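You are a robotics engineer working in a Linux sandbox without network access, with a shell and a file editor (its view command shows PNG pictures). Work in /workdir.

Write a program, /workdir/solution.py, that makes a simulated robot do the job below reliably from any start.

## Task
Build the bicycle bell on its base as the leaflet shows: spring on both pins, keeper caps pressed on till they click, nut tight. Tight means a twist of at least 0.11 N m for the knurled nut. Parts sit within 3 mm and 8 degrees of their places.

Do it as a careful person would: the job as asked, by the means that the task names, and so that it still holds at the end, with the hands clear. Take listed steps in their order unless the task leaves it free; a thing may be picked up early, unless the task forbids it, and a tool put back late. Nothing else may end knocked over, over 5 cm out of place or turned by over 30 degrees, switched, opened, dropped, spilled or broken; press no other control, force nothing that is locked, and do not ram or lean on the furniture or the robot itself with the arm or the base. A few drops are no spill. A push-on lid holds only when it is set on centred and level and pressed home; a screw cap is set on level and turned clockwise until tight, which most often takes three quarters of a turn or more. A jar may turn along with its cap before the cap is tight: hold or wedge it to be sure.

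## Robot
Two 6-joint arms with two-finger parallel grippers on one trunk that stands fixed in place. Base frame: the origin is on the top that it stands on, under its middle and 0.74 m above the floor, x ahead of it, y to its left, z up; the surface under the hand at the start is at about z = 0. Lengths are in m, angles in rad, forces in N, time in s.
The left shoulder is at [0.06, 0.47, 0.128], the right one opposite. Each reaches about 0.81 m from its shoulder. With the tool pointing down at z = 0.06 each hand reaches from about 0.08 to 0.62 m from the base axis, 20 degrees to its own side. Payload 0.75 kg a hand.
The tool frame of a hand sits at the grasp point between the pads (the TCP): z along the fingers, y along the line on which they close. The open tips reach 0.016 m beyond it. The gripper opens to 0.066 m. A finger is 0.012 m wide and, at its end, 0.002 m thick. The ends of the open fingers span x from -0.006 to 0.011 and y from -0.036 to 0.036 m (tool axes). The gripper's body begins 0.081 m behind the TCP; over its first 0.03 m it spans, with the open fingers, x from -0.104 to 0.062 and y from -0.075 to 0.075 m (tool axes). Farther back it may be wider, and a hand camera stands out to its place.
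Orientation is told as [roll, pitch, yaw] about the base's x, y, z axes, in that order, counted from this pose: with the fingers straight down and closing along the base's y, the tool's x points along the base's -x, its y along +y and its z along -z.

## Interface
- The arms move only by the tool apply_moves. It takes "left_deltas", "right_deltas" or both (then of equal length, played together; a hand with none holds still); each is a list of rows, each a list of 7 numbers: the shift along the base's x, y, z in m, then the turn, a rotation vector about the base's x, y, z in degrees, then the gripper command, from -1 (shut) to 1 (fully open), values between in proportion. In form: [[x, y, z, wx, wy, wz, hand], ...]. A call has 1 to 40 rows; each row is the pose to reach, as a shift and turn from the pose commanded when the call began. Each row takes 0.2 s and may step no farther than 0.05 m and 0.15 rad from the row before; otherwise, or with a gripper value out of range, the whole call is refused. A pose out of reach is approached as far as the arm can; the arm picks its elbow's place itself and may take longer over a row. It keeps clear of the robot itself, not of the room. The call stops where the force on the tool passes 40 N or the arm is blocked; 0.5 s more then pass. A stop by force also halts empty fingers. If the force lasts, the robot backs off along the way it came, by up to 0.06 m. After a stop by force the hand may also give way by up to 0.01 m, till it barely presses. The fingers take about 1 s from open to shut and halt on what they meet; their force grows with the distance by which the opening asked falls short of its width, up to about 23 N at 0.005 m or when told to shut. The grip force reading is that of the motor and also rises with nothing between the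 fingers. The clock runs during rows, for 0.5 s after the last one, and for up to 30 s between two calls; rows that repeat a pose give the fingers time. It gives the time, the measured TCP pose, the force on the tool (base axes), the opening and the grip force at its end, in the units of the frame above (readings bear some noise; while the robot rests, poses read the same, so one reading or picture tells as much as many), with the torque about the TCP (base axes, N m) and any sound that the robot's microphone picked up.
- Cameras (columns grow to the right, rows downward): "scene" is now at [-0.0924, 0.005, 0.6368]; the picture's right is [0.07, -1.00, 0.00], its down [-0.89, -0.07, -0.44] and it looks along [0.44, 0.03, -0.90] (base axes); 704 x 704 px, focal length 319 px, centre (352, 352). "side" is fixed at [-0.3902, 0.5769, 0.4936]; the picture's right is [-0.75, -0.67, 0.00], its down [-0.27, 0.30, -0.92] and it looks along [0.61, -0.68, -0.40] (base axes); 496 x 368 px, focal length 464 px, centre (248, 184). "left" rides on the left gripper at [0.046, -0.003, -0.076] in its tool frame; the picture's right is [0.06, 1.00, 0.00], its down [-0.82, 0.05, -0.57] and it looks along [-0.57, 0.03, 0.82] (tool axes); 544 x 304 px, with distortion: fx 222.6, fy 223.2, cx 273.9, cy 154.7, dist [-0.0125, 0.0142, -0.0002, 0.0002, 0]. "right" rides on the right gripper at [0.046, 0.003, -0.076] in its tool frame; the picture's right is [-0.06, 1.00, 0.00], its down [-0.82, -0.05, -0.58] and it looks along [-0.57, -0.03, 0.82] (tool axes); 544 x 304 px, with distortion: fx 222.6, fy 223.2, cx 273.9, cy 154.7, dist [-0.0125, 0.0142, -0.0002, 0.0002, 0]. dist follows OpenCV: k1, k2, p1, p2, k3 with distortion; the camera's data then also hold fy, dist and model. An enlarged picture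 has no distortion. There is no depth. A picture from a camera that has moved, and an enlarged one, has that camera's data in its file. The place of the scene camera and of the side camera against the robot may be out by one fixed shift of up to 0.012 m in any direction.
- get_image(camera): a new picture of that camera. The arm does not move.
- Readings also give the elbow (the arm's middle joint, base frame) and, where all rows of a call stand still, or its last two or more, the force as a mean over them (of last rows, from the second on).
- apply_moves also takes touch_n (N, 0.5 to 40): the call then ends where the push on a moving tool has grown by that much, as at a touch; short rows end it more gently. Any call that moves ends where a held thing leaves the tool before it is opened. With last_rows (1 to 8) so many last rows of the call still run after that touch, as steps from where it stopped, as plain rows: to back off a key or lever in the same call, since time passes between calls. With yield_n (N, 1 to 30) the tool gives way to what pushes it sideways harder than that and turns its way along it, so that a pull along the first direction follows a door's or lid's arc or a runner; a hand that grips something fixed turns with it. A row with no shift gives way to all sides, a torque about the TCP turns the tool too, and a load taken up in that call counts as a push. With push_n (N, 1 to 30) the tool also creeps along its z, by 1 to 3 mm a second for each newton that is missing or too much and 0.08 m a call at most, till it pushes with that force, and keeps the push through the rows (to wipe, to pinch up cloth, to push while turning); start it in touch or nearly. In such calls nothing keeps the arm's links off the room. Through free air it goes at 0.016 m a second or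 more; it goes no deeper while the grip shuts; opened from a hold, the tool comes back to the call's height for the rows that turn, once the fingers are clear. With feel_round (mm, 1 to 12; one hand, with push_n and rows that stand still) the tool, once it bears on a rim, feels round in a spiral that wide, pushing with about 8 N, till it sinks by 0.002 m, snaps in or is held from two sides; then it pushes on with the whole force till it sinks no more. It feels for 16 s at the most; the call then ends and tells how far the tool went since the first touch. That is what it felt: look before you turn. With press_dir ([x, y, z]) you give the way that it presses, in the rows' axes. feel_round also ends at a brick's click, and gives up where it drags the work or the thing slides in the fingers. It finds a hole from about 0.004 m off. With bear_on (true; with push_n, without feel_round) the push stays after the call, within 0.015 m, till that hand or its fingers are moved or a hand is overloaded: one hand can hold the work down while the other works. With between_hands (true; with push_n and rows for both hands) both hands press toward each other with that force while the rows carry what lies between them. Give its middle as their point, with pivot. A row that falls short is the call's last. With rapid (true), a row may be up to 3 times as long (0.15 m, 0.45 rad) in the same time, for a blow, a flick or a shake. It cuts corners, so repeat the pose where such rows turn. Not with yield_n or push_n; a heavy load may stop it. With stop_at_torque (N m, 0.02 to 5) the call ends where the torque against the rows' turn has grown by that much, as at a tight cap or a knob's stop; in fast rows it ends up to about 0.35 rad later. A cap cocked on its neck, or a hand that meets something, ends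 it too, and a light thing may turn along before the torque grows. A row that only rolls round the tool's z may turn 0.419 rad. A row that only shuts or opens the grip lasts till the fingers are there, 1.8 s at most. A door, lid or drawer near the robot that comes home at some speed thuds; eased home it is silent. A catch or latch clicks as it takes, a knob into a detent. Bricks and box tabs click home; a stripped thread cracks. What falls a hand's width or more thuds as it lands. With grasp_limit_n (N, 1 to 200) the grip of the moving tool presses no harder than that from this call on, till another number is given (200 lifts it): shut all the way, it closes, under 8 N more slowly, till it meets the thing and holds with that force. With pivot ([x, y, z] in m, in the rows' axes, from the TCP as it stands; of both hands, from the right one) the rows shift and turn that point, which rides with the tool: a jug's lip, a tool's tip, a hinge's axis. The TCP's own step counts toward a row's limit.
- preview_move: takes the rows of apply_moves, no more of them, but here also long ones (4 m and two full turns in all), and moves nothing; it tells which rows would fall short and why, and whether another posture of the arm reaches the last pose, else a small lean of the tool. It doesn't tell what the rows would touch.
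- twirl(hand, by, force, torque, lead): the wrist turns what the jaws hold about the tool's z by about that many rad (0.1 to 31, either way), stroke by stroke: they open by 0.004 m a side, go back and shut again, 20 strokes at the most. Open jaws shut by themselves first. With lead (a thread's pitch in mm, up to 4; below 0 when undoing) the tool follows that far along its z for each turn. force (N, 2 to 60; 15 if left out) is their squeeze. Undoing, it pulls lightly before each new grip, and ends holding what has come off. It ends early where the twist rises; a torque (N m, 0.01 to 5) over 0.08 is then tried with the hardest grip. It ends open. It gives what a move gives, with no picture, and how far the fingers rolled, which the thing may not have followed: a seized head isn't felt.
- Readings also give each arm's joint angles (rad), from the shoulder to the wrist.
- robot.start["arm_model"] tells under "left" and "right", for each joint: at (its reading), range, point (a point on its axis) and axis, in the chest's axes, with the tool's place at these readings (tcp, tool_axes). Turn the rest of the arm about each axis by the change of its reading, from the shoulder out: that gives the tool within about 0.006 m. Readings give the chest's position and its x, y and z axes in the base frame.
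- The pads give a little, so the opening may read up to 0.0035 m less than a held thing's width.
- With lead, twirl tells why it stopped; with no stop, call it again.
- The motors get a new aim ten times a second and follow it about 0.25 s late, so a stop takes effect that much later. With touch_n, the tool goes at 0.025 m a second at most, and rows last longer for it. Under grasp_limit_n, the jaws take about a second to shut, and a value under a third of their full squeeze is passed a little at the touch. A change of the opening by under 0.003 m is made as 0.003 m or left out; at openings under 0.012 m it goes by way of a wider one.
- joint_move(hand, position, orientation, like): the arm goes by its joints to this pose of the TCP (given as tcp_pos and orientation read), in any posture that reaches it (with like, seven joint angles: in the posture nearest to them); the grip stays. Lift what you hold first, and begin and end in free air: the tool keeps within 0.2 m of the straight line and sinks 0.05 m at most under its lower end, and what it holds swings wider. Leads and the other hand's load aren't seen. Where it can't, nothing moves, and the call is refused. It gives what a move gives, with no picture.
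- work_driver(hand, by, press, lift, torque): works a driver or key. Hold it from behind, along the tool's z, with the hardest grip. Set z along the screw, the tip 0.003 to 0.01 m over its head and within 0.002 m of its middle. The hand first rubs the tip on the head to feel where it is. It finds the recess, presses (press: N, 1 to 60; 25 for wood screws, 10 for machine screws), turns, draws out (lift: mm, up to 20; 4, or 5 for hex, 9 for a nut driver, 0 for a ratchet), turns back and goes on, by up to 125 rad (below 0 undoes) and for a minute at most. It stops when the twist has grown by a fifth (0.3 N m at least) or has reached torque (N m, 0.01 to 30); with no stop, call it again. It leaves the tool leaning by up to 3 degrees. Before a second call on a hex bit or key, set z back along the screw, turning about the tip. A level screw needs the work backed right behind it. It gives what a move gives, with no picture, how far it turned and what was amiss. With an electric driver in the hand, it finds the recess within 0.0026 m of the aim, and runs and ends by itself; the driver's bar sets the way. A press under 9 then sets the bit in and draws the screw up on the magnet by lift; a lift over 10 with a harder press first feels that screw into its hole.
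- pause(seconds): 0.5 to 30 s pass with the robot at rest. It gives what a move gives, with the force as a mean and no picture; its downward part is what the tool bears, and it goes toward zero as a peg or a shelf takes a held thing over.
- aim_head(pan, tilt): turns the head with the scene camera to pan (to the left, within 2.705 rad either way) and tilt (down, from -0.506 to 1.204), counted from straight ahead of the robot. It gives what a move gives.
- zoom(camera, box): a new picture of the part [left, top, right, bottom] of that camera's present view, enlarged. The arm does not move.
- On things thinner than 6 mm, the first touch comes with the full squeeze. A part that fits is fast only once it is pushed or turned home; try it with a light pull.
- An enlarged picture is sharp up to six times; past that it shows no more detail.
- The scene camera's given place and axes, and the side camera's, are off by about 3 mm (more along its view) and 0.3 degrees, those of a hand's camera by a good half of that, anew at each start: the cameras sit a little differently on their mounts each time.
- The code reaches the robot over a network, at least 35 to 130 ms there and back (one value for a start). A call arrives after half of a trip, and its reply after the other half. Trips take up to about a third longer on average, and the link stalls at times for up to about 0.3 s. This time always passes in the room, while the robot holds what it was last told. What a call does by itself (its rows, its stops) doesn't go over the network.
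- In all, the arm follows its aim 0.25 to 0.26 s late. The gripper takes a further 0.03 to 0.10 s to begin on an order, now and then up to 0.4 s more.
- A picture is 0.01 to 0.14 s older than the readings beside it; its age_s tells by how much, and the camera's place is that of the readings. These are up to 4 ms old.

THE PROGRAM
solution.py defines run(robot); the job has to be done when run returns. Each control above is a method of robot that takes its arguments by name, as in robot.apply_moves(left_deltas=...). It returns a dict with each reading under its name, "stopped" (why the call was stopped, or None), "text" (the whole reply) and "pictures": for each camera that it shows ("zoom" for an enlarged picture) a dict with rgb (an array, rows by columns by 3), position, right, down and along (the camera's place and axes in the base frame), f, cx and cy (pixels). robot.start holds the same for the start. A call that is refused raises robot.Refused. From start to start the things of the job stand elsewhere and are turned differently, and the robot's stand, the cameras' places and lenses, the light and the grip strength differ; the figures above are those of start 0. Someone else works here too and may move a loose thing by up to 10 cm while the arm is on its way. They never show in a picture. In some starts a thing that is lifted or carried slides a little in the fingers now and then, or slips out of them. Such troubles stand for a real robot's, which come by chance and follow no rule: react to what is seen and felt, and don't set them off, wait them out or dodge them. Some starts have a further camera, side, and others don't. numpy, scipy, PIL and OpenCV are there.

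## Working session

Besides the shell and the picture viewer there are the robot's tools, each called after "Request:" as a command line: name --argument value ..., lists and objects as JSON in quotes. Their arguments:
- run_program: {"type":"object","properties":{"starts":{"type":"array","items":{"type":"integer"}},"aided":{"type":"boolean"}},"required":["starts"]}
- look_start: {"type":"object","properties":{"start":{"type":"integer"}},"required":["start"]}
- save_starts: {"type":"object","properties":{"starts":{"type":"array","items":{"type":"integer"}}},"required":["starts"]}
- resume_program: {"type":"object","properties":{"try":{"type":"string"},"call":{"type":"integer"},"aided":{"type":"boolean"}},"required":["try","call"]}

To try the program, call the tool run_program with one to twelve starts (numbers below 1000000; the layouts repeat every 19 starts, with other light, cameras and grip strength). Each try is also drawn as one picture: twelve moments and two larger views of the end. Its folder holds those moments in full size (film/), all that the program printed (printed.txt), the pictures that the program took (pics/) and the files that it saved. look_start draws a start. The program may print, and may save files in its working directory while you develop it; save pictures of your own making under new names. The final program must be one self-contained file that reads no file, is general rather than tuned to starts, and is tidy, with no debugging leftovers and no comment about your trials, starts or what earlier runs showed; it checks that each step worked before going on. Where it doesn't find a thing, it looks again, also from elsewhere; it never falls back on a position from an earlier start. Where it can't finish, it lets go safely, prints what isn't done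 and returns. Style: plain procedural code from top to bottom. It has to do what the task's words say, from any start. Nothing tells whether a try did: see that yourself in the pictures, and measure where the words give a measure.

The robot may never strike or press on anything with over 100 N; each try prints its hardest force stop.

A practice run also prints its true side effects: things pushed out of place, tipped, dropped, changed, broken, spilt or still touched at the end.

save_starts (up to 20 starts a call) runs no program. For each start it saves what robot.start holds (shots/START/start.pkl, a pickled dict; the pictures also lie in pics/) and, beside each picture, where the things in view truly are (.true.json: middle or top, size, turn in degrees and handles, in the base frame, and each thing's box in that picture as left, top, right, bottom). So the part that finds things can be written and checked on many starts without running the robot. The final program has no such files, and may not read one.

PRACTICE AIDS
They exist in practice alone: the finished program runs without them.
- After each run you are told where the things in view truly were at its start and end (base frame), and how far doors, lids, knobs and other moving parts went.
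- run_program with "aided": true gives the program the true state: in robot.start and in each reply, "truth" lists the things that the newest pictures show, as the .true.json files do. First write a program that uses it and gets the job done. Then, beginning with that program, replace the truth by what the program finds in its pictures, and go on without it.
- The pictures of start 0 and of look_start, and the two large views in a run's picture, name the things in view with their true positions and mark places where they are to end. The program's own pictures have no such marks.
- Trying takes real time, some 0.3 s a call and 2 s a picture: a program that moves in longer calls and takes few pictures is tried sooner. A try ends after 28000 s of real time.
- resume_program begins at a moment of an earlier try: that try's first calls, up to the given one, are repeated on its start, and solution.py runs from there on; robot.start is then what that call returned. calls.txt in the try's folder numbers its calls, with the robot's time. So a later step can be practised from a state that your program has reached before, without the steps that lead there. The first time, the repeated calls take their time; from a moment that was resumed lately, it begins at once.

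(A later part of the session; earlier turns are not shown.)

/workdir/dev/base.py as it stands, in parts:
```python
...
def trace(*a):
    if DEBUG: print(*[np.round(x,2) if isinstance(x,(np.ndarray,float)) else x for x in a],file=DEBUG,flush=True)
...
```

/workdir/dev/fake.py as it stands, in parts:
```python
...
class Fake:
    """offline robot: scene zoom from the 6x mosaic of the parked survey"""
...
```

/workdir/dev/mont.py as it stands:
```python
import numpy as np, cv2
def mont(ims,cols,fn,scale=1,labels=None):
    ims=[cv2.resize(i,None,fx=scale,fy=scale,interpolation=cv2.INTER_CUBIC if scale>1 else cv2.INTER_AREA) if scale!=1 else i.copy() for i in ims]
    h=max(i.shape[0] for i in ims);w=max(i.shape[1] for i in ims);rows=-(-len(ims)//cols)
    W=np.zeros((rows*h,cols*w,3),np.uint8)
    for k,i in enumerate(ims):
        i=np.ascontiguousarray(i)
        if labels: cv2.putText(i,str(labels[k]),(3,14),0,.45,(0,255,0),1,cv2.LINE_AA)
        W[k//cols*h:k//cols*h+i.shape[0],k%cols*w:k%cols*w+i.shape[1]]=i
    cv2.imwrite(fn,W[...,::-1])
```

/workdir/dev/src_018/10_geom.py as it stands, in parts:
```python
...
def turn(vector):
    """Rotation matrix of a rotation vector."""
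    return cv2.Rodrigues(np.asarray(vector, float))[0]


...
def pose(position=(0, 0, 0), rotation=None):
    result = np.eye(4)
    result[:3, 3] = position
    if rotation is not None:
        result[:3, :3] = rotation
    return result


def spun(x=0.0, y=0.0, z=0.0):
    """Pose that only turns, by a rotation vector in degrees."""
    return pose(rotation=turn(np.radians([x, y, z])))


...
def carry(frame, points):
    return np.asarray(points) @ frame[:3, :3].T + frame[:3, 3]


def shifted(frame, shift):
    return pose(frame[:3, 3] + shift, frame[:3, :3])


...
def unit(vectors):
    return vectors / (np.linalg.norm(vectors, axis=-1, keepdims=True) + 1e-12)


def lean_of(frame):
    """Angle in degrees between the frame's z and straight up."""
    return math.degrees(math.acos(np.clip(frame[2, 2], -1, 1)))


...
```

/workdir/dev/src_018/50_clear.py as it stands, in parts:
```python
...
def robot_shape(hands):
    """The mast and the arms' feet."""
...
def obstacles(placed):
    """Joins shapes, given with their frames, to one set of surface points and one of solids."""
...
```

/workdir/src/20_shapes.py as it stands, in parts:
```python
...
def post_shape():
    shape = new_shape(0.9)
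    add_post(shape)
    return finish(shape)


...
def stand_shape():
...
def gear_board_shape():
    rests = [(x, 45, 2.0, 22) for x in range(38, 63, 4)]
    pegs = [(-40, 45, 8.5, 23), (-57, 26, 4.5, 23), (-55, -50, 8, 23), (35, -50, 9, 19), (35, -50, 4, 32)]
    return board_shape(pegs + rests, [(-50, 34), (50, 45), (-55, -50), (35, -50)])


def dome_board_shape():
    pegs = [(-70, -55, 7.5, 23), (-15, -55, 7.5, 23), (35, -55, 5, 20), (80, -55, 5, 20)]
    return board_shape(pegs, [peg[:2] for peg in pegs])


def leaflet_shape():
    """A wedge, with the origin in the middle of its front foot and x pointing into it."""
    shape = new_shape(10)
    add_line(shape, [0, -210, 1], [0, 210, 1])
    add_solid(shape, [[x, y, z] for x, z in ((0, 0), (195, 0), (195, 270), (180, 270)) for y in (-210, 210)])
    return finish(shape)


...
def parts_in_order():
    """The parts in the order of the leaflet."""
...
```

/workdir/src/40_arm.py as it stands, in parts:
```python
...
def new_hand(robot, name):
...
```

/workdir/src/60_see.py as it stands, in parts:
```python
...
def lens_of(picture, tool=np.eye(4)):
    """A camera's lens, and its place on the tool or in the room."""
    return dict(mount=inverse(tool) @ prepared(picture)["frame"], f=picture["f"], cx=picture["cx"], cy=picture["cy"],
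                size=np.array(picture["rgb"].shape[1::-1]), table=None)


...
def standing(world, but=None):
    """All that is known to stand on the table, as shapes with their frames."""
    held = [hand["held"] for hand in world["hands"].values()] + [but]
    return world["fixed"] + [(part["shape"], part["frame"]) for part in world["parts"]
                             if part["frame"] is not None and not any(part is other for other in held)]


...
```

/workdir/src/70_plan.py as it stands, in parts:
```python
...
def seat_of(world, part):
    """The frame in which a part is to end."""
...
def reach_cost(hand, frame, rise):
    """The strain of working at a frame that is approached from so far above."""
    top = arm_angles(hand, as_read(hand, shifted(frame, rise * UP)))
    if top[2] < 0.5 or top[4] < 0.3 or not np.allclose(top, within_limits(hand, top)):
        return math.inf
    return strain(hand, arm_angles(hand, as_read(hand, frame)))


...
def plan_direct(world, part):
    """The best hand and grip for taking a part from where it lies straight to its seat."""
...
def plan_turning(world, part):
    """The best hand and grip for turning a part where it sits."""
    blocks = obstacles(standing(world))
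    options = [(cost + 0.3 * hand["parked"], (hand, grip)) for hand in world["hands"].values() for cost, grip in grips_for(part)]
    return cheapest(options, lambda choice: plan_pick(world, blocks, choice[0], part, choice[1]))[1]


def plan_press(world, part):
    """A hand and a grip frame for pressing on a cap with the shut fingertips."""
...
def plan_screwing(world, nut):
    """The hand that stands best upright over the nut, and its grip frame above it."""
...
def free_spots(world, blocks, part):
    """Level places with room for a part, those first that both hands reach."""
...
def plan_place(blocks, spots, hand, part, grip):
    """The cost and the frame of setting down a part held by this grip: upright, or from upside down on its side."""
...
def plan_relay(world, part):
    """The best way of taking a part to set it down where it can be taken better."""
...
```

```bash
cd /workdir; cat src/80_act.py
```

```text
# ---------------------------------------------------------------- looking with the hands

GOOD_MATCH = 0.28


def spread_in(frame, origin, sigmas):
    """Covariance of a pose at origin, from spreads in mm and degrees along and about the axes of a frame."""
    axes = frame[:3, :3]
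    mix = np.block([[axes, np.cross(axes.T, origin - frame[:3, 3]).T], [np.zeros((3, 3)), axes]])
    return mix @ np.diag(np.r_[np.array(sigmas[:3]) * MM, np.radians(sigmas[3:])] ** 2) @ mix.T


def hand_covers(world, hand, *apart_from):
    """What may hide something at the bell from a hand's camera, apart from the base itself."""
    others = [part for part in world["parts"] if not any(part is other for other in apart_from)]
    covers = [finger_cover(hand)] + [(part["shape"], part["frame"], 0.4 * MM) for part in others if part["built"]]
    return covers + [(part["shape"], grip_frame(hand) @ hand["hold"], MM) for part in others if part is hand["held"]]


def sight_fingers(world, hand):
    """Finds where the fingertips lie before the hand's camera."""
    frame, shape = grip_frame(hand), fingers_shape(hand["opening"])
    view = zoom_on(world, hand["name"], carry(frame, shape["points"]), 8 * MM)
    seen, match, _ = locate(shape, [frame], [view], spread(3, 3, 0.2, 0.2), 6 * MM)
    trace_view('fingers', view, [(shape, seen)])
    trace('fingers', match, carry(inverse(true_tool(hand)), seen[:3, 3]) * 1e3)
    if match > GOOD_MATCH:
        hand["tips"] = carry(inverse(true_tool(hand)), seen[:3, 3])
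    return match > GOOD_MATCH


def sight_fixed(world, hand, shape, frame, covariance, reach, but=None):
    """Fits something whose frame is known in a hand's camera, and mends the hand's pose by it."""
    view, covers = zoom_on(world, hand["name"], carry(frame, shape["points"]), reach), hand_covers(world, hand, but)
    guesses = [shifted(frame, up * reach * UP) for up in ((0, 0.3, -0.3) if reach > 0.01 else (0,))]
    seen, match, _ = locate(shape, guesses, [view], covariance, reach, covers)
    trace_view('fixed', view, [(shape, seen)], covers)
    trace('  fixed', match, gap(frame, seen) * DEG, hand['offset'] * 1e3, np.degrees(turn_of(hand['lean'])))
    if match > 0.22:
        correct(hand, seen, frame)
        hand["at_bell"] = hand["offset"]
    return match > 0.22


def sight_bell(world, hand, rough):
    """Mends a hand's pose by the bell's base or, once that is covered, by the dome."""
    dome = part_of(world, "dome")
    if dome["built"]:
        seat = seat_of(world, dome)
        require(sight_fixed(world, hand, dome["shape"], seat, spread(8, 5, 0.05, 0.05), 0.015 if rough else 4 * MM, dome), "the dome was not seen")
        sight_fixed(world, hand, world["crown"], seat, spread(0.7, 0.2, 0.05, 0.05), 1.5 * MM, dome)
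        return
    if rough:
        require(sight_fixed(world, hand, world["stand"], world["bell"], spread(12, 9, 3, 3), 0.03), "the stand was not seen")
    require(sight_fixed(world, hand, world["dish"], world["bell"], spread(2, 2, 1, 1), 3 * MM), "the base was not seen")


def sight_part(world, hand, part, covariance, reach, covers, turns=(np.eye(4),), depths=(0,)):
    """Fits a part near its known frame in a hand's camera. Gives the frame and the match.

    The search starts from each of the turns, and from each of the depths, which are shares of its distance."""
    view = zoom_on(world, hand["name"], carry(part["frame"], part["corners"]), reach + 3 * MM)
    about, away = pose(part["middle"]), carry(part["frame"], part["middle"]) - view["frame"][:3, 3]
    guesses = [shifted(part["frame"], depth * away) @ about @ turned @ inverse(about) for turned in turns for depth in depths]
    seen, match, _ = locate(part["shape"], guesses, [view], covariance, reach, covers)
    trace_view(part['kind'], view, [(part["shape"], seen)], covers)
    trace('  part', part['name'], match, gap(part['frame'], seen) * DEG)
    return seen, match


def grips(hand, part):
    return part["width"] - 4.5 * MM < hand["opening"] < part["width"] + 1.5 * MM


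def sight_held(world, hand):
    """Measures how the part lies between the fingers; it may have slid there."""
    part, frame = hand["held"], grip_frame(hand)
    part["frame"] = frame @ hand["hold"]
    require(grips(hand, part), "it has left the fingers")
    covers = [finger_cover(hand), (world["post"], world["bell"], 0.5 * MM)]
    covariance = spread_in(frame, part["frame"][:3, 3], (1.5, 0.6, 1.0, 1.5, 2.5, 4))
    seen, match = sight_part(world, hand, part, covariance, 3 * MM, covers)
    if match < max(GOOD_MATCH, 0.7 * hand["match"]):
        axis = part["frame"][:3, :3].T @ frame[:3, 1]
        turns = [spun(*angle * axis) for angle in range(-40, 41, 10)]
        wider = sight_part(world, hand, part, 9 * covariance, 8 * MM, covers, turns)
        seen, match = wider if wider[1] > 1.15 * match else (seen, match)
    require(match > GOOD_MATCH, "it was not seen in the fingers")
    part["frame"], hand["hold"], hand["match"] = seen, inverse(frame) @ seen, match


def sight_built(world, hand, part, across, swing):
    """Measures a part on the bell that may be so many mm from its seat, and have swung by so many degrees."""
    riders = [other for other in world["parts"] if other["host"] is part and other["built"] and part["kind"] == "rotor"]
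    place = seat_of(world, part)[:3, 3] + UP * part["drop"] * (part["kind"] == "nut") / 2
    model = dict(part, frame=pose(place, turn(UP * math.radians(yaw_of(part["frame"])))))
    if riders:
        model["shape"] = rotor_shape(*([other["seat"][0] for other in riders if other["kind"] == kind] for kind in ("ring", "cap")))
    covers = hand_covers(world, hand, part, *riders) + [(world["post"], world["bell"], 0)]
    turns = [spun(z=yaw) for yaw in range(-swing, swing + 1, 5)] if part["period"] > 90 else [np.eye(4)]
    covariance = spread(across, across, 1.0, 4 if swing else 2)
    seen, match = sight_part(world, hand, model, covariance, 2 * across * MM, covers, turns, (0, -0.02, 0.02) if across > 1 else (0,))
    if match > GOOD_MATCH:
        part["frame"] = seen
        for rider in riders:
            rider["frame"] = seat_of(world, rider)
    return match > GOOD_MATCH


def follow_part(world, hand, part, reach):
    """Fits a part that is to be taken in a hand's camera. What it seems shifted by is put down to the hand."""
    covers = hand_covers(world, hand, part) + [(world["post" if part["frame"][2, 3] > 0.07 else "stand"], world["bell"], MM)]
    turns = [spun(z=yaw) for yaw in ((0, -6, 6) if part["period"] and reach > 5 * MM else (0,))]
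    depths = (0, -0.04, 0.04) if reach > 3 * MM else (0,)
    seen, match = sight_part(world, hand, part, spread(reach / MM, min(reach / MM, 4), 1, 3), reach, covers, turns, depths)
    if match > GOOD_MATCH:
        shift = carry(part["frame"], part["middle"]) - carry(seen, part["middle"])
        hand["offset"], part["frame"] = hand["offset"] + shift, shifted(seen, shift)
    return match > GOOD_MATCH


# ---------------------------------------------------------------- taking and placing

def bring(world, hand, frame):
    """Parks the other hand, and takes this one to a frame in free air."""
    for other in world["hands"].values():
        if other is not hand:
            park(obstacles(standing(world)), other)
    travel(obstacles(standing(world)), hand, frame)


def look_from(world, hands, point, distance, side=None):
    """Brings one of the hands to where it sees a point. Gives that hand and its whole picture, or None."""
    lookout = plan_lookout(world, hands, point, distance, side)
    if lookout is None:
        return None
    hand, frame = lookout
    set_opening(hand, FULL_OPENING)
    bring(world, hand, frame)
    view = zoom_on(world, hand["name"])
    learn_table(world, view)
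    trace_view('lookout', view, standing(world))
    return hand, view


def take_hold(world, part, plan):
    """Closes the fingers on a part. One that is not where it was thought to be loses its frame."""
    hand, grip, back = plan["hand"], plan["grip"], plan["back"]
    set_opening(hand, wide_opening(part))
    bring(world, hand, shifted(part["frame"] @ grip, (plan["distance"] + 0.02) * back))
    for reach, height, last in ((0.015, plan["distance"] - 0.01, 5 * MM), (4 * MM, 0.012, 3 * MM), (2 * MM, 0.0, 2 * MM)):
        if not follow_part(world, hand, part, reach):
            part["frame"] = None
            raise Mishap("it was not at its place")
        short = sink(hand, shifted(part["frame"] @ grip, height * back), back=back, last=last)
        require(short < 4 * MM, "the fingers did not get down to it")
    set_opening(hand, 0.0, grasp_limit_n=part["squeeze"])
    trace('  shut', hand['opening'] * 1e3)
    hand["held"], hand["hold"], hand["match"] = part, inverse(grip_frame(hand)) @ part["frame"], 0.0
    part["rest"] = None
    sight_held(world, hand)


def pick(world, part, plan):
    take_hold(world, part, plan)
    rise(plan["hand"], plan["distance"], plan["back"])
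    sight_held(world, plan["hand"])


def let_go(world, hand, distance, share=1.0):
    """Opens as wide as there is room for, and draws back."""
    part, frame = hand["held"], grip_frame(hand)
    part["frame"] = frame @ hand["hold"]
    blocks = obstacles(standing(world))
    roomy = clearance(blocks, shifted(frame, 3 * MM * UP), wide_opening(part))[0] > 2.5 * MM
    hand["held"] = None
    set_opening(hand, wide_opening(part) if roomy else release_opening(part), grasp_limit_n=200)
    trace('  open', roomy, gap(frame, grip_frame(hand))[:3] * 1e3)
    rise(hand, distance, share=share)


def put_down(world, hand):
    """Sets the held part down at a free place."""
    part, blocks = hand["held"], obstacles(standing(world))
    place = plan_place(blocks, free_spots(world, blocks, part), hand, part, inverse(hand["hold"]))[1]
    require(place is not None, "there is no place to put it down")
    frame = place @ inverse(hand["hold"])
    trace('  put down', place[:3, 3] * 1e3, lean_of(place))
    bring(world, hand, shifted(frame, HOVER * UP))
    sink(hand, shifted(frame, 0.011 * UP), last=4 * MM)
    short = sink(hand, shifted(frame, -0.012 * UP), guided=True)
    trace('  short', short * 1e3)
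    hand["offset"] = hand["offset"] + (0.012 - short) * UP
    let_go(world, hand, HOVER, 0.5)
    part["sure"] = False


def aim(world, hand, height):
    """The grip frame at which the held part is so far above its seat."""
    return shifted(seat_of(world, hand["held"]) @ hand["turn"] @ inverse(hand["hold"]), height * UP)


def lower(world, hand, height, **options):
    return sink(hand, aim(world, hand, height), hand["hold"][:3, 3], **options)


def rehearse(world, part, plan):
    """Looks at the bell from where the hand will hold the dome, which then hides it."""
    hand, frame = plan["hand"], seat_of(world, part) @ plan["seat_turn"] @ plan["grip"]
    hand["offset"] = hand["at_bell"]
    set_opening(hand, FULL_OPENING)
    bring(world, hand, shifted(frame, hover_over(world, part) * UP))
    sight_bell(world, hand, True)
    sink(hand, shifted(frame, (part["entry"] + 3 * MM) * UP), last=5 * MM)
    sight_bell(world, hand, False)


def line_up(world, hand):
    """Lowers the held part in stages till its bore meets the pin. Before each, it is measured against its seat."""
    part = hand["held"]
    entry = SHOULDER_HEIGHT if part["kind"] == "rotor" else part["entry"]
    stages = (part["entry"] + 0.02, 5 * MM), (entry + 9 * MM, 3 * MM), (entry - MM, 2 * MM)
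    for index, (height, last) in enumerate(stages):
        sight_held(world, hand)
        if part["kind"] != "dome":
            sight_bell(world, hand, index == 0)
        if part["host"] and part["kind"] != "nut" and index < 2:
            sight_built(world, hand, part["host"], 0.7, 0 if index else 10)
        trace('  at', gap(aim(world, hand, 0), grip_frame(hand)) * DEG)
        lower(world, hand, height, last=last, waits=5 * (index == 2))


def send_home(world, hand):
    """Takes the part from the top of its pin down to its seat. Tells whether it got there."""
    part = hand["held"]
    short = lower(world, hand, part["drop"], last=2.5 * MM, guided=True)
    trace('  short', short * 1e3)
    if part["kind"] not in ("cap", "nut") or hand["clicked"]:
        return short < part["slack"] or hand["clicked"]
    # These two enter by so little that only the camera can tell.
    sight_held(world, hand)
    sight_bell(world, hand, False)
    miss = part["frame"][:3, 3] - seat_of(world, part)[:3, 3]
    trace('  entered', miss * 1e3)
    return hand["clicked"] or miss[2] < (part["entry"] + part["drop"]) / 2 or (part["kind"] == "nut" and norm(miss[:2]) < 0.8 * MM)


def askew(world, part):
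    """By how many degrees a part is turned from its seat."""
    return wrapped(yaw_of(part["frame"]) - yaw_of(seat_of(world, part)), part["period"]) if part["period"] > 90 else 0


def sits(world, part):
    """Whether a part, as last measured, is on its pin or pins and down on its seat."""
    ends = np.array([[-16.6, 0, 0], [16.6, 0, 0]] if part["kind"] == "spring" else [[0, 0, 0]]) * MM
    miss = np.array([min(carry(part["frame"], ends) - end, key=norm) for end in carry(seat_of(world, part), ends)])
    trace('  sits', part['name'], miss.ravel() * 1e3, askew(world, part), lean_of(part['frame']))
    farthest, highest = (3.5 * MM, part["entry"] + MM) if part["kind"] == "nut" else (2.2 * MM, 2.5 * MM)
    return np.linalg.norm(miss[:, :2], axis=1).max() < farthest and -2.5 * MM < miss[:, 2].min() and miss[:, 2].max() < highest


def seen_seated(world, hand, part):
    """Whether the hand's camera shows a part at its place; None if it does not show it at all."""
    if part["kind"] != "dome":
        sight_bell(world, hand, True)
    if part["host"] and part["kind"] != "nut":
        sight_built(world, hand, part["host"], 0.7, 25 if part["kind"] == "cap" else 10)
    return sits(world, part) if sight_built(world, hand, part, 2, 15) else None


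def check_seated(world, hand, part):
    """Makes sure that a part which was just let go sits at its place, if need be by a second look from elsewhere."""
    part["built"] = True
    verdict = seen_seated(world, hand, part)
    trace_truth(world, part)
    if not verdict and look_from(world, [hand], seat_of(world, part)[:3, 3], 0.075, -grip_frame(hand)[:3, 0]):
        verdict = seen_seated(world, hand, part)
    part["built"] = bool(verdict) or part["fast"]
    if verdict is None and not part["built"]:
        part["frame"] = None
    require(part["built"], "it does not sit at its place")


def seat(world, hand):
    """Puts the held part on its seat, lets go of it and checks it."""
    part, hand["offset"], hand["clicked"] = hand["held"], hand["at_bell"], False
    bring(world, hand, aim(world, hand, hover_over(world, part) + 5 * MM))
    for tries_left in (4, 3, 2, 1, 0):
        line_up(world, hand)
        home = send_home(world, hand)
        trace('  seated', home, gap(aim(world, hand, 0), grip_frame(hand)) * DEG)
        if home:
            break
        require(tries_left, "it does not go onto its pin")
        rise(hand, 0.03, share=0.5)
    part["fast"] = hand["clicked"] and part["kind"] == "cap"
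    let_go(world, hand, hover_over(world, part))
    check_seated(world, hand, part)


# ---------------------------------------------------------------- making fast

ROLL_AXIS = np.array([-4.0, 0, 0]) * MM  # in the grip frame
STROKE = 5.4
TIGHT = 0.18


def press_on(world, cap):
    """Presses a cap till it clicks, with the shut fingertips, which cannot slide along it."""
    plan = plan_press(world, cap)
    require(plan, "no hand can press it")
    hand, frame = plan
    hand["offset"], hand["clicked"] = hand["at_bell"], False
    set_opening(hand, 0.0)
    bring(world, hand, shifted(frame, (HOVER + 5 * MM) * UP))
    sight_bell(world, hand, True)
    sink(hand, shifted(frame, 0.012 * UP), last=4 * MM)
    require(follow_part(world, hand, cap, 4 * MM), "it was not seen under the fingers")
    trace_checkpoint(world, 'press')
    sink(hand, shifted(frame, MM * UP))
    press(hand, 33)
    cap["fast"] = hand["clicked"]
    rise(hand, HOVER)
    set_opening(hand, 0.04)
    check_seated(world, hand, cap)
    require(cap["fast"], "it did not click")


def turn_straight(world, part):
    """Turns a seated part about its pin till it points as the leaflet shows."""
    for _ in range(3):
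        trace('  askew', askew(world, part))
        plan = plan_turning(world, part) if abs(askew(world, part)) > 3.5 else None
        if plan is None:
            return
        hand, frame = plan["hand"], part["frame"] @ plan["grip"]
        hand["offset"] = hand["at_bell"]
        set_opening(hand, wide_opening(part))
        bring(world, hand, shifted(frame, (HOVER + 0.015) * UP))
        for height, last in ((0.015, 4 * MM), (0.0, 2 * MM)):
            sight_bell(world, hand, height > 0)
            sight_built(world, hand, part, 0.7, 5)
            require(sink(hand, shifted(part["frame"] @ plan["grip"], height * UP), last=last) < 4 * MM, "the fingers did not get down to it")
        set_opening(hand, 0.0)
        about, angle = pose(part["frame"][:3, 3]), -askew(world, part)
        swing = about @ spun(z=angle) @ inverse(about)
        send(hand, [nudged(hand["command"], gap(true_tool(hand), swing @ true_tool(hand)) * share) for share in (0.5, 1, 1)])
        part["frame"] = swing @ part["frame"]
        set_opening(hand, wide_opening(part))
        rise(hand, HOVER + 0.015)
        sight_bell(world, hand, True)
        sight_built(world, hand, part, 0.7, 15)
        trace_truth(world, part)


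def twist(hand):
    """The torque with which the hand's roll is resisted."""
    return -hand["read"][:3, 2] @ hand["reply"][hand["name"] + "_ft_torque"]


def straddle(world, hand, nut):
    """Brings the open fingers around the nut, with the wrist's axis on the post, unless they are there."""
    def goal(height):
        heading = math.radians(yaw_of(grip_frame(hand) @ pose(rotation=DOWN)))
        return pose(seat_of(world, nut)[:3, 3] + height * UP, turn(UP * heading) @ DOWN) @ pose(-ROLL_AXIS)

    sight_bell(world, hand, True)
    miss = gap(goal(0), grip_frame(hand))
    trace('  straddle', miss * DEG)
    if norm(miss[:2]) > 3 * MM or not 1.2 * MM < miss[2] < 7 * MM:
        if miss[2] < 0.02:
            rise(hand, 0.022)
        sink(hand, goal(0.016), ROLL_AXIS, last=4 * MM)
        sight_bell(world, hand, False)
        require(sink(hand, goal(5 * MM), ROLL_AXIS) < 3 * MM, "the fingers did not get down to it")


def tighten(hand):
    """Turns on in small steps till the twist is well over what is asked. Tells whether it came to that."""
    for _ in range(8):
        roll(hand, 0.045)
        trace('   twist', twist(hand))
        if twist(hand) > TIGHT:
            return True
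        if hand["sense"] * arm_angles(hand, hand["read"])[5] > 2.88:
            break
    return False


def screw_on(world, nut):
    """Turns the nut down stroke by stroke, and tight."""
    hand, frame = plan_screwing(world, nut)
    hand["offset"] = hand["at_bell"]
    set_opening(hand, 0.03)
    bring(world, hand, frame)
    anchor(hand)
    for _ in range(14):
        roll(hand, -STROKE / 2 - hand["sense"] * arm_angles(hand, hand["command"])[5])
        straddle(world, hand, nut)
        set_opening(hand, 0.0)
        tight = grips(hand, nut) and not roll(hand, STROKE, stop_at_torque=0.08) and tighten(hand)
        set_opening(hand, 0.03)
        if tight or not sight_built(world, hand, nut, 2, 0):
            break
    rise(hand, HOVER)
    check_seated(world, hand, nut)
    nut["fast"] = tight and nut["frame"][2, 3] < seat_of(world, nut)[2, 3] + 2.5 * MM
    require(nut["fast"], "it did not come tight")
```

```bash
cd /workdir; cat dev/base.py dev/plan.py dev/surv.py dev/fake.py dev/ed.py dev/lg.sh dev/vm.py; cat solution.py; ls dev runs; df -h /workdir | tail -1
```

```text
import sys,glob,pickle,json,time
sys.path.insert(0,'/workdir/dev')
from mont import mont
for _f in sorted(glob.glob('/workdir/src/*.py')): exec(compile(open(_f).read(),_f,'exec'))
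np.set_printoptions(precision=3,suppress=True,linewidth=170)
def overlay(view,items,covers=(),k=2,crop=None):
    im=cv2.resize(view['rgb'],None,fx=k,fy=k,interpolation=cv2.INTER_CUBIC)
    for j,(shape,frame) in enumerate(items):
        _,_,px,_=seen_edges(shape,frame,view,covers)
        for u,v in px: cv2.circle(im,(int(((u+.5)*k-.5)*16),int(((v+.5)*k-.5)*16)),12,[(0,255,0),(255,0,255),(0,255,255),(255,255,0)][j%4],-1,cv2.LINE_AA,4)
    return im
def loadpic(f):
    c=json.load(open(f.replace('.png','.json'))); c={k:(np.array(v) if isinstance(v,list) else v) for k,v in c.items()}
    c['rgb']=cv2.imread(f)[...,::-1].copy(); return prepared(c)
DEBUG=None
def trace(*a):
    if DEBUG: print(*[np.round(x,2) if isinstance(x,(np.ndarray,float)) else x for x in a],file=DEBUG,flush=True)
VIEWS=[0]
def trace_view(name,view,items,covers=()):
    if DEBUG:
        import os; os.makedirs('v',exist_ok=True); VIEWS[0]+=1; trace('  [v%d %s]'%(VIEWS[0],name))
        cv2.imwrite('v/%03d_%s.jpg'%(VIEWS[0],name),overlay(view,items,covers,k=2 if view['rgb'].shape[1]<600 else 1)[...,::-1],[1,88])
        pickle.dump(dict(view={k:view[k] for k in('f','cx','cy','frame','camera')},rgb=cv2.imencode('.png',view['rgb'])[1],frames=[f for _,f in items],covers=[(len(c[0]['points']),c[1],c[2]) for c in covers]),open('v/%03d.pkl'%VIEWS[0],'wb'))
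def trace_reply(reply):
    if DEBUG:
        L=[l for l in reply.get('text','').split('\n') if not l.startswith(('left_','right_','clock','chest','head pan','left joints allow','right joints allow')) and l.strip()]
        if L or reply.get('stopped'): trace('  REPLY',reply.get('stopped'),' | '.join(L)[:600])
class Count:
    def __init__(s,r,n=0): s.r=r; s.start=r.start; s.Refused=r.Refused; s.n=n
    def __getattr__(s,n):
        def f(**k):
            s.n+=1; return getattr(s.r,n)(**k)
        return f
def checkpoint(w,label,extra=None):
    r=w['robot']; w['robot']=None
    for h in w['hands'].values(): h['robot']=None; h['reply']={k:v for k,v in h['reply'].items() if k!='pictures'}
    pickle.dump((w,extra),open('ck_%d.pkl'%r.n,'wb')); w['robot']=r
    for h in w['hands'].values(): h['robot']=r
    trace('#### checkpoint',r.n,label,'t=%.0f'%(time.time()-T0))
def restore(robot,run,n):
    w,extra=pickle.load(open(glob.glob('/workdir/runs/%s*/ck_%d.pkl'%(run,n))[0],'rb')); w['robot']=Count(robot,n)
    for h in w['hands'].values(): h['robot']=w['robot']; h.setdefault('waist_play',.0025)
    for p,f in zip(w['parts'],parts_in_order()):
        for k in ('shape','drop','slack','band','floor','entry','width','squeeze'): p[k]=f[k]
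        p.setdefault('fast',p['built'] and p['kind']=='cap')
    return w
T0=time.time()
DEG=np.array([1e3,1e3,1e3,57.3,57.3,57.3])
def trace_truth(w,part):
    if DEBUG and 'truth' in w['robot'].start:
        T=w['robot'].get_image(camera='scene').get('truth') or []; T+=w['robot'].get_image(camera=[h for h in w['hands'].values() if not h['parked']][0]['name']).get('truth') or []
        T={(t['name'],tuple(t['centre'])):t for t in T if np.hypot(*(np.array(t['centre'][:2])-w['bell'][:2,3]))<.06}
        trace('  TRUTH bell yaw %.1f'%yaw_of(w['bell']),'; '.join('%s %s z%s y%.0f t%.0f'%(t['name'].split()[-1],t['centre'][:2],t['foot_top_z'],t['yaw'],t['tilt']) for t in T.values()))
def trace_checkpoint(w,label):
    if DEBUG and not any(p['name']==label and p['built'] and (p['fast'] or p['kind'] not in('cap','nut')) for p in w['parts']): checkpoint(w,label)
_run=run
def dev_run(robot,resume=None,first=None):
    global DEBUG,new_world,prepare
    DEBUG=open('dbg.txt','w')
    if resume:
        w=restore(robot,*resume); new_world=lambda r:w; prepare=first or (lambda w:None); _run(w['robot'])
    else: _run(Count(robot))
    print('time %.0f'%(time.time()-T0))
exec(open('/workdir/dev/base.py').read())
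from fake import Fake
def offline(n):
    r=Fake(n); H={k:new_hand(r,k) for k in('left','right')}; D=pickle.load(open(f'/workdir/dev/w{n}.pkl','rb')); st=pickle.load(open(f'/workdir/shots/{n}/start.pkl','rb'))
    w=dict(robot=r,hands=H,lenses={k:lens_of(st['pictures'][k],new_hand(type('R',(),dict(start=st)),k)['read']) for k in H},fixed=[(robot_shape(H.values()),np.eye(4))],parts=parts_in_order(),stand=stand_shape(),bell=D['S'])
    w['fixed']+=[(w['stand'],D['S']),(gear_board_shape(),D['B'][0]),(dome_board_shape(),D['B'][1])]+([(leaflet_shape(),D['L'])] if D['L'] is not None else [])
    T={t['name'].split()[-1]:t for t in r.truth}
    for p,F in zip(w['parts'],D['P']):
        t=T.get(p['kind'])
        if F is None or (p['kind']=='nut' and t['tilt']==0): F=pose([*(t['centre'][:2]+D['B'][0][:2,3]-[u for u in r.truth if u['name']=='gear board'][0]['centre'][:2]),t['foot_top_z'][0]])@spun(z=t['yaw'])
        if not p['rest']: F[2,3]+=t['foot_top_z'][0]-carry(F,p['corners'])[:,2].min()
        p['frame']=F
    return w
if __name__=='__main__':
  for n in eval(sys.argv[1]):
    w=offline(n); t0=time.time(); s='%d:'%n
    for p in w['parts']:
        for k in range(4 if len(sys.argv)<3 or p['kind'] in sys.argv[2] else 0):
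            c,pl=plan_direct(w,p)
            def desc(pl): 
                G=pl['grip']; return '%s%s%.0f%s'%(p['kind'][:2],pl['hand']['name'][0].upper(),np.degrees(math.atan2(G[2,0],-G[2,2])),('r%.0f'%np.degrees(math.asin(G[2,1])) if abs(G[2,1])>.01 else '')+('s' if pl['back'][2]<.999 else ''))
            if pl: s+=' %s(%.1f)'%(desc(pl),c); break
            c,pl=plan_relay(w,p)
            if not pl: s+=' %s-FAIL'%p['kind']; break
            s+=' [%s(%.1f)>%s]'%(desc(pl),c,np.round(pl['place'][:3,3]*100).astype(int)); F=pl['place']
            z=F[:3,2]; z2=UP if z[2]>.7 else unit(z*[1,1,0]); F=pose(F[:3,3],turn(unit(np.cross(z,z2))*math.acos(min(1,z@z2)))@F[:3,:3]); F[2,3]+=carry(pl['place'],p['corners'])[:,2].min()-carry(F,p['corners'])[:,2].min(); p['frame']=F
        p['frame']=seat_of(w,p)
    print(s,'%.0fs'%(time.time()-t0),flush=True)
exec(open('/workdir/dev/base.py').read())
from fake import Fake
DEBUG=open('/tmp/dbg%s.txt'%sys.argv[1],'w'); OUT={}
for n in eval(sys.argv[2]):
    t0=time.time(); trace('=====',n); r=Fake(n); H={k:new_hand(r,k) for k in('left','right')}
    w=dict(robot=r,hands=H,lenses=dict(scene=lens_of(r.scene)),shift=np.zeros(3),fixed=[(robot_shape(H.values()),np.eye(4))],parts=parts_in_order(),stand=stand_shape(),leaflet=leaflet_shape())
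    v=whole_table(w); learn_table(w,v); L=find_leaflet(w,v)
    if L is not None: w['fixed'].append((w['leaflet'],L))
    S=find_stand(w,v); s='%d '%n
    if S is None: print(n,'no stand'); continue
    w['shift'][2]=DISH_HEIGHT-S[2,3]; S[2,3]=DISH_HEIGHT; w['fixed'].append((w['stand'],S)); w['bell']=S; v=whole_table(w)
    T={t['name']:t for t in r.truth}
    if 0: s+='L%.0f '%(norm(carry(L,[.0965,0,0])[:2]-T['leaflet']['centre'][:2])*1e3)
    Bs=[]
    for sh,nm in((gear_board_shape(),'gear board'),(dome_board_shape(),'dome board')):
        B=find_board(w,v,sh); Bs.append(B)
        if B is None: s+='NOBOARD '; continue
        w['fixed'].append((sh,B))
    for p in w['parts']:
        if p['rest'] and Bs[p['rest'][0]] is not None: p['frame']=Bs[p['rest'][0]]@pose(np.array(p['rest'][1:])*MM)
    V=table_views(w)
    for p in w['parts']:
        if p['frame'] is None:
            F,k=max((seek_in(w,p,u) for u in V),key=lambda i:i[1]); t=[T[k] for k in T if p['name'].split()[-1] in k and 'board' not in k][0]
            if F is None: s+='| %s none '%p['name']; continue
            p['frame']=F if k>.25 else None; s+='| %s %.2f %s %.0f/%d '%(p['name'],k,np.round((carry(F,p['middle'])-t['centre'])*1e3),lean_of(F),t['tilt'])
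    print(s,'%.0fs %dp'%(time.time()-t0,r.pics),flush=True); pickle.dump(dict(S=S,L=L,B=Bs,P=[p['frame'] for p in w['parts']]),open(f'/workdir/dev/w{n}.pkl','wb'))
import pickle,glob,cv2,numpy as np
class Fake:
    """offline robot: scene zoom from the 6x mosaic of the parked survey"""
    def __init__(s,n):
        o=pickle.load(open(glob.glob(f'/workdir/runs/01[34]_start{n}/out.pkl')[0],'rb')); s.scene=o['scene']; s.start=dict(o['start']); s.pics=0
        s.truth=pickle.load(open(f'/workdir/shots/{n}/start.pkl','rb')).get('truth') 
        import json
        T={}
        for f in glob.glob(f'/workdir/shots/{n}/pics/*.true.json'):
            for t in json.load(open(f))['things']: T[(t['name'],tuple(t['centre']))]=t
        for t in o['truth'] or []: T[(t['name'],tuple(t['centre']))]=t
        s.truth=list(T.values())
        uv=np.array([t[0] for t in o['tiles']]); s.lo=uv.min(0); n=(uv.max(0)-s.lo)//118+1
        s.lo=s.lo-118; n=n+2
        s.big=cv2.warpAffine(s.scene['rgb'],np.array([[704/118,0,(.5-s.lo[0])*704/118-.5],[0,704/118,(.5-s.lo[1])*704/118-.5]]),(n[0]*704,n[1]*704),flags=cv2.INTER_CUBIC)
        for (u,v),p in o['tiles']:
            a,b=(u-s.lo[0])//118*704,(v-s.lo[1])//118*704; s.big[b:b+704,a:a+704]=cv2.imdecode(p['rgb'],1)
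        (u,v),p=o['tiles'][0]; s.k=p['f']/s.scene['f']; s.cx=p['cx']+704; s.cy=p['cy']+704; s.p=p
    def get_image(s,camera): s.pics+=1; return dict(pictures={camera:dict(s.scene)})
    def aim_head(s,**k): pass
    def zoom(s,camera,box):
        s.pics+=1; l,t,r,b=box; z=704/max(r-l,b-t); m=z/s.k; x0=(l-s.lo[0])*s.k; y0=(t-s.lo[1])*s.k
        src=s.big if m>.7 else cv2.GaussianBlur(s.big,(0,0),.35/m)
        im=cv2.warpAffine(src,np.array([[m,0,(.5-x0)*m-.5],[0,m,(.5-y0)*m-.5]]),(round((r-l)*z),round((b-t)*z)),flags=cv2.INTER_LINEAR)
        return dict(pictures=dict(zoom=dict(s.p,rgb=im,f=s.p['f']*m,cx=(s.cx-x0)*m,cy=(s.cy-y0)*m)))
def sub(f,a,b,n=1):
    s=open('/workdir/src/'+f).read(); assert s.count(a)>=1,(f,a); open('/workdir/src/'+f,'w').write(s.replace(a,b) if n==0 else s.replace(a,b,n))
def between(f,a,b,new):
    s=open('/workdir/src/'+f).read(); i=s.index(a); j=s.index(b,i) if b else len(s); open('/workdir/src/'+f,'w').write(s[:i]+new+s[j:])
#!/bin/bash
# lg.sh RUN FROMPATTERN [TOPATTERN] : compact log
awk -v a="$2" -v b="${3:-ZZZZ}" '$0~a{f=1} f&&$0~b&&!($0~a){exit} f' /workdir/runs/$1/dbg.txt | grep -v "${4:-   sink\|   rise}" | tr -s ' ' | sed 's/\[ /[/g; s/ \]/]/g' | paste -sd' ' | sed 's/####/\n####/g; s/ part / /g; s/  */ /g; s/\[v\([0-9]*\) [a-z]*\]/v\1/g'
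import sys,glob,cv2
sys.path.insert(0,'/workdir/dev')
from mont import mont
d=glob.glob('/workdir/runs/%s*'%sys.argv[1])[0]; ids=eval(sys.argv[2]); ims=[];L=[]
cols=int(sys.argv[3]) if len(sys.argv)>3 else 3; H=int(sys.argv[4]) if len(sys.argv)>4 else 420
for i in ids:
    f=glob.glob(d+'/v/%03d_*.jpg'%i)
    if not f: continue
    im=cv2.imread(f[0])[...,::-1]; k=min(H/im.shape[0],1.3*H/im.shape[1]); ims.append(cv2.resize(im,None,fx=k,fy=k,interpolation=cv2.INTER_AREA)); L.append(f[0].split('/')[-1][:-4]+' %dx%d'%im.shape[1::-1])
mont(ims,cols,'/tmp/m.png',labels=L)
exec(open('/workdir/dev/base.py').read())
def run(robot): dev_run(robot,resume=('018_start3',470))
dev:
__pycache__
b1.pkl
b2.pkl
base.py
ed.py
fake.py
jlog.py
lg.sh
mo.py
mont.py
plan.py
pm.py
rec.py
sk.py
src_018
surv.py
tri.py
vm.py
w0.pkl
w1.pkl
w10.pkl
w11.pkl
w12.pkl
w13.pkl
w14.pkl
w15.pkl
w16.pkl
w17.pkl
w18.pkl
w2.pkl
w3.pkl
w4.pkl
w5.pkl
w6.pkl
w7.pkl
w8.pkl
w9.pkl
x1.py

runs:
002_start3
003_start3
004_start15
005_start15
006_start15
007_start1
007_start15
007_start8
008_start15
008_start2
008_start5
009_start5
010_start15
010_start5
011_start5
012_start12
012_start5
013_start0
013_start1
013_start2
013_start3
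013_start4
013_start5
013_start6
013_start7
013_start8
013_start9
014_start10
014_start11
014_start12
014_start13
014_start14
014_start15
014_start16
014_start17
014_start18
015_start16
016_start16
016_start18
017_start13
017_start16
017_start18
017_start6
018_start13
018_start16
018_start18
018_start2
018_start3
018_start6
019_start16
020_start16
021_start3
/dev/vda        252G  4.0G   78G   5% /
```

```bash
cd /workdir; cat > dev/build.py <<'EOF'
import glob,re,ast,sys
out=[]
for f in sorted(glob.glob('/workdir/src/*.py')):
    out+= [l for l in open(f).read().rstrip('\n').split('\n') if not re.match(r'\s*trace(_\w+)?\(',l)]+['','']
s='\n'.join(out); s=re.sub(r'\n{4,}','\n\n\n',s).rstrip('\n')+'\n'
s=re.sub(r'\n{2,}(# -{20,})',r'\n\n\n\1',s)
t=ast.parse(s)
# unused / undefined names
import builtins
top={n.name for n in t.body if isinstance(n,(ast.FunctionDef,ast.ClassDef))}|{x.id for n in t.body if isinstance(n,ast.Assign) for x in ast.walk(n) if isinstance(x,ast.Name) and isinstance(x.ctx,ast.Store)}|{(a.asname or a.name) for n in t.body if isinstance(n,(ast.Import,ast.ImportFrom)) for a in n.names}
loads={x.id for x in ast.walk(t) if isinstance(x,ast.Name) and isinstance(x.ctx,ast.Load)}
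print('unused top:',top-loads-{'run'})
for n in t.body:
    if isinstance(n,ast.FunctionDef):
        st={x.id for x in ast.walk(n) if isinstance(x,ast.Name) and isinstance(x.ctx,ast.Store)}|{x.arg for x in ast.walk(n) if isinstance(x,ast.arg)}|{x.name for x in ast.walk(n) if isinstance(x,(ast.FunctionDef,ast.ExceptHandler)) and x is not n and x.name}
        ld={x.id for x in ast.walk(n) if isinstance(x,ast.Name) and isinstance(x.ctx,ast.Load)}
        if st-ld-{'_'}: print('unused in',n.name,st-ld-{'_'})
        if ld-st-top-set(dir(builtins)): print('UNDEFINED in',n.name,ld-st-top-set(dir(builtins)))
        if st&top: print('shadow in',n.name,st&top)
print('lines',s.count('\n'),'long',sum(len(l)>125 for l in s.split('\n')))
open(sys.argv[1] if len(sys.argv)>1 else '/tmp/final.py','w').write(s)
EOF
python dev/build.py
cat > dev/plan.py <<'EOF'
exec(open('/workdir/dev/base.py').read())
from fake import Fake
def offline(n):
    r=Fake(n); H={k:new_hand(r,k) for k in('left','right')}; D=pickle.load(open(f'/workdir/dev/w{n}.pkl','rb')); st=pickle.load(open(f'/workdir/shots/{n}/start.pkl','rb'))
    w=dict(robot=r,hands=H,lenses={k:lens_of(st['pictures'][k],new_hand(type('R',(),dict(start=st)),k)['read']) for k in H},fixed=[(robot_shape(H.values()),np.eye(4))],parts=parts_in_order(),stand=stand_shape(),post=post_shape(),bell=D['S'])
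    w['fixed']+=[(w['stand'],D['S']),(gear_board_shape(),D['B'][0]),(dome_board_shape(),D['B'][1])]+([(leaflet_shape(),D['L'])] if D['L'] is not None else [])
    T={t['name'].split()[-1]:t for t in r.truth}
    for p,F in zip(w['parts'],D['P']):
        t=T.get(p['kind'])
        if F is None or (p['kind']=='nut' and t['tilt']==0): F=pose([*(t['centre'][:2]+D['B'][0][:2,3]-[u for u in r.truth if u['name']=='gear board'][0]['centre'][:2]),t['foot_top_z'][0]])@spun(z=t['yaw'])
        if not p['rest']: F[2,3]+=t['foot_top_z'][0]-carry(F,p['corners'])[:,2].min()
        p['frame']=F
    return w
def desc(p,pl):
    G=pl['grip']; return '%s%s%.0f%s'%(p['kind'][:2],pl['hand']['name'][0].upper(),np.degrees(math.atan2(G[2,0],-G[2,2])),('r%.0f'%np.degrees(math.asin(G[2,1])) if abs(G[2,1])>.01 else '')+('s' if pl['back'][2]<.999 else ''))
if __name__=='__main__':
  for n in eval(sys.argv[1]):
    w=offline(n); t0=time.time(); s='%d:'%n
    for p in w['parts']:
        on=len(sys.argv)<3 or p['kind'] in sys.argv[2]
        for k in range(4 if on else 0):
            c,pl=plan_direct(w,p)
            if pl: s+=' %s(%.1f)'%(desc(p,pl),c); break
            c,pl=plan_relay(w,p)
            if not pl: s+=' %s-FAIL'%p['kind']; break
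            B=obstacles(standing(w,p)); F0=F=plan_place(B,free_spots(w,B,p),pl['hand'],p,pl['grip'])[1]
            s+=' [%s(%.1f)>%s]'%(desc(p,pl),c,np.round(F[:3,3]*100).astype(int))
            z=F[:3,2]; z2=UP if z[2]>.7 else unit(z*[1,1,0]); F=pose(F[:3,3],turn(unit(np.cross(z,z2))*math.acos(min(1,z@z2)))@F[:3,:3]); F[2,3]+=carry(F0,p['corners'])[:,2].min()-carry(F,p['corners'])[:,2].min(); p['frame']=F; p['rest']=None
        p['frame']=seat_of(w,p); p['built']=True
        if on and p['kind']=='cap':
            pl=plan_press(w,p); s+=' P%s'%(pl[0]['name'][0]+'%.0f'%(180-lean_of(pl[1])) if pl else '-FAIL')
        if on and p['name'] in('lever','second cap'):
            pl=plan_turning(w,p['host'] or p); s+=' T%s'%(desc(p,pl)[2:] if pl else '-FAIL')
        if on and p['kind']=='nut':
            h,f=plan_screwing(w,p); s+=' S%s%.1f'%(h['name'][0],reach_cost(h,shifted(f,-HOVER*UP),HOVER))
    print(s,'%.0fs'%(time.time()-t0),flush=True)
EOF
(python dev/plan.py "range(0,10)" > /tmp/p0.txt 2>&1 & python dev/plan.py "range(10,19)" > /tmp/p1.txt 2>&1; wait); cat /tmp/p0.txt /tmp/p1.txt
```

```text
unused top: set()
shadow in spun {'x', 'y', 'z'}
shadow in round_points {'x', 'y', 'z'}
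shadow in add_circle {'x', 'y', 'z'}
shadow in add_lathe {'x', 'y', 'z'}
shadow in add_tube {'z'}
shadow in add_prism {'z'}
shadow in add_smooth {'z'}
shadow in outlines {'y', 'x'}
shadow in add_pin {'y', 'x'}
shadow in add_dish {'z'}
shadow in stand_shape {'y', 'x'}
shadow in spring_shape {'x'}
shadow in rotor_shape {'x'}
shadow in finger_corners {'y', 'x'}
shadow in board_shape {'y', 'x'}
shadow in gear_board_shape {'x'}
shadow in leaflet_shape {'x', 'y', 'z'}
shadow in parts_in_order {'x'}
shadow in edge_peaks {'slide'}
shadow in arm_angles {'z', 'y', 'x'}
shadow in sink {'askew', 'play'}
shadow in rise {'play'}
shadow in clearance {'y', 'x'}
shadow in lying_poses {'roll'}
shadow in identify {'rise'}
shadow in whole_table {'y', 'x'}
shadow in table_views {'y', 'x'}
shadow in reach_cost {'rise'}
shadow in plan_seat {'seat', 'rise'}
shadow in plan_direct {'grips'}
shadow in free_spots {'z', 'y', 'x'}
shadow in sight_bell {'seat'}
shadow in search {'y', 'x'}
unused in attempt {'cost'}
lines 2080 long 21
0: leL0(0.1) TL0 spL12(0.6) geL0(0.2) roL12(0.2) riL-24(1.1) riR12(0.6) caR24(1.2) Pl2 caR-12(0.8) Pl2 TL0 doL0(0.0) [nuR0(0.4)>[16 -6  0]] nuL0(0.0) Sl0.0 7s
1: leL0(0.1) TL0 spL12(0.6) geL0(0.2) rotor-FAIL riR-24(1.2) riR12(0.6) caR24(1.2) Pl2 caR12(0.7) Pl2 TL0 doL24(0.7) [nuR12(0.3)>[16  0  0]] nuL0(0.0) Sl0.0 8s
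2: leL0(0.1) TL0 spL12(0.5) geL0(0.2) roL12(0.5) riL-24(1.2) riR-24(1.1) caR36(1.9) Pl2 caR-24(1.2) Pl2 TL0 doR-24(1.1) nuL0(0.0) Sl0.0 6s
3: leL0(0.1) TL0 spL12(0.6) geL0(0.2) roL0(0.1) riR-12(0.6) riR0(0.3) caR-12(0.8) Pl2 caR0(0.4) Pl2 TL0 doR-24(0.5) [nuR12(1.2)>[32  0  0]] nuL0(0.0) Sl0.0 6s
4: leL24(1.4) TR0 spR24(1.4) geR-24(1.3) roR0(0.0) riR0(0.3) riR0(0.3) caR0(0.4) Pr2 caR0(0.4) Pr2 TR0 doR0(0.1) [nuR128(6.4)>[27  2  2]] [nuR-48(2.5)>[28  2  1]] nuR0(0.0) Sr0.0 7s
5: leL0(0.1) TL0 spL-24(1.7) geL0(0.2) roL0(1.0) riR-12(0.6) riR0(0.3) caR-12(0.8) Pl2 caR0(0.4) Pr2 TL0 doR-12(0.5) [nuR12(1.3)>[10 -6  0]] nuL0(0.5) Sl0.0 10s
6: leL0(0.1) TL0 spL12(0.6) geL0(0.2) roL12(0.2) riR-24(1.1) riR12(0.6) caR24(1.2) Pl2 caR12(0.8) Pl2 TL0 doL-24(0.6) nuL0(0.5) Sl0.0 6s
7: leL0(0.1) TL0 spring-FAIL geL0(0.2) roL0(0.5) riL-12(0.6) riR-12(0.6) caR-24(1.2) Pl2 caR12(0.8) Pl2 TL0 doR24(0.5) [nuR12(0.2)>[30  0  0]] nuL0(0.0) Sl0.0 8s
8: leR12(0.7) TR12 spR12(0.6) geR0(0.2) roR0(0.0) riL-12(0.6) riL0(0.3) caL-12(0.8) Pr2 caL0(0.4) Pr2 TL0 doL0(0.3) nut-FAIL Sr0.0 6s
9: leL12(0.3) TR0 spR12(1.3) geL24(0.9) rotor-FAIL riR0(0.3) riR0(0.3) caR0(0.4) Pr2 caR0(0.4) Pr2 TR0 doR0(0.0) nuR0(0.1) Sr0.0 5s
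10: leL0(0.1) TL0 spL12(1.1) geL0(0.2) roL-12(0.2) riR-12(1.1) riR12(0.6) caR-12(1.2) Pl2 caR12(0.8) Pl2 TL0 doR24(0.5) [nuR-24(0.3)>[12 -4  0]] nuL0(0.1) Sl0.0 7s
11: leL0(0.1) TL0 spL24(1.4) geL0(0.2) roL12(0.2) riL-12(1.1) riR-24(1.1) caR36(1.9) Pl2 caR-24(1.3) Pl2 TL0 doR36(1.2) [nuR0(0.0)>[14  0  0]] nuL0(0.0) Sl0.0 5s
12: leL0(0.1) TL0 spL0(0.9) geL0(0.4) roR12(0.2) riR12(0.6) riR0(0.3) caR12(0.8) Pl2 caR12(0.8) Pr2 TL0 doR0(0.2) [nuR-72(7.9)>[18 -4  0]] [nuL12(0.8)>[12  6  0]] nuR0(0.5) Sr0.0 9s
13: leL0(0.1) TL0 spL12(0.6) geL0(0.2) roL0(0.0) riR-12(0.6) riR0(0.3) caR-12(0.8) Pl2 caR0(0.4) Pl2 TL0 doR-12(0.5) nuR0(0.9) Sl0.0 4s
14: leL12(0.4) TL0 spL12(1.1) geL12(0.5) roR-12(0.2) riR12(0.6) riR0(0.3) caR12(0.8) Pl2 caR0(0.4) Pr2 TR-12 doR-12(0.5) nuR0(0.8) Sr0.6 6s
15: leL0(0.1) TL0 spL12(0.6) geL0(0.2) roL0(0.0) riL-24(1.1) riR24(1.1) caR36(1.9) Pl2 caR24(1.2) Pl2 TL0 doR-24(1.1) nuL0(1.7) Sl0.0 6s
16: leL0(0.1) TL0 spL12(0.6) geL0(0.2) roR0(0.0) riR0(0.3) riR0(0.3) caR0(0.4) Pl2 caR0(0.4) Pr2 TL0 doR0(0.0) nuR0(0.8) Sl0.0 4s
17: leL0(0.1) TL0 spL12(0.6) geL0(0.2) roL0(0.0) riL0(0.5) riL-12(0.9) caL-24(1.5) Pl2 caR-24(1.2) Pl2 TL0 doR-36(1.2) nut-FAIL Sl0.0 5s
18: leL0(0.1) TL0 spL12(0.6) geL0(0.2) roL0(0.2) riR-12(0.6) riR0(0.3) caR-12(0.8) Pl2 caR0(0.4) Pl2 TL0 doR-12(0.4) nuR0(0.6) Sl0.0 6s
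```

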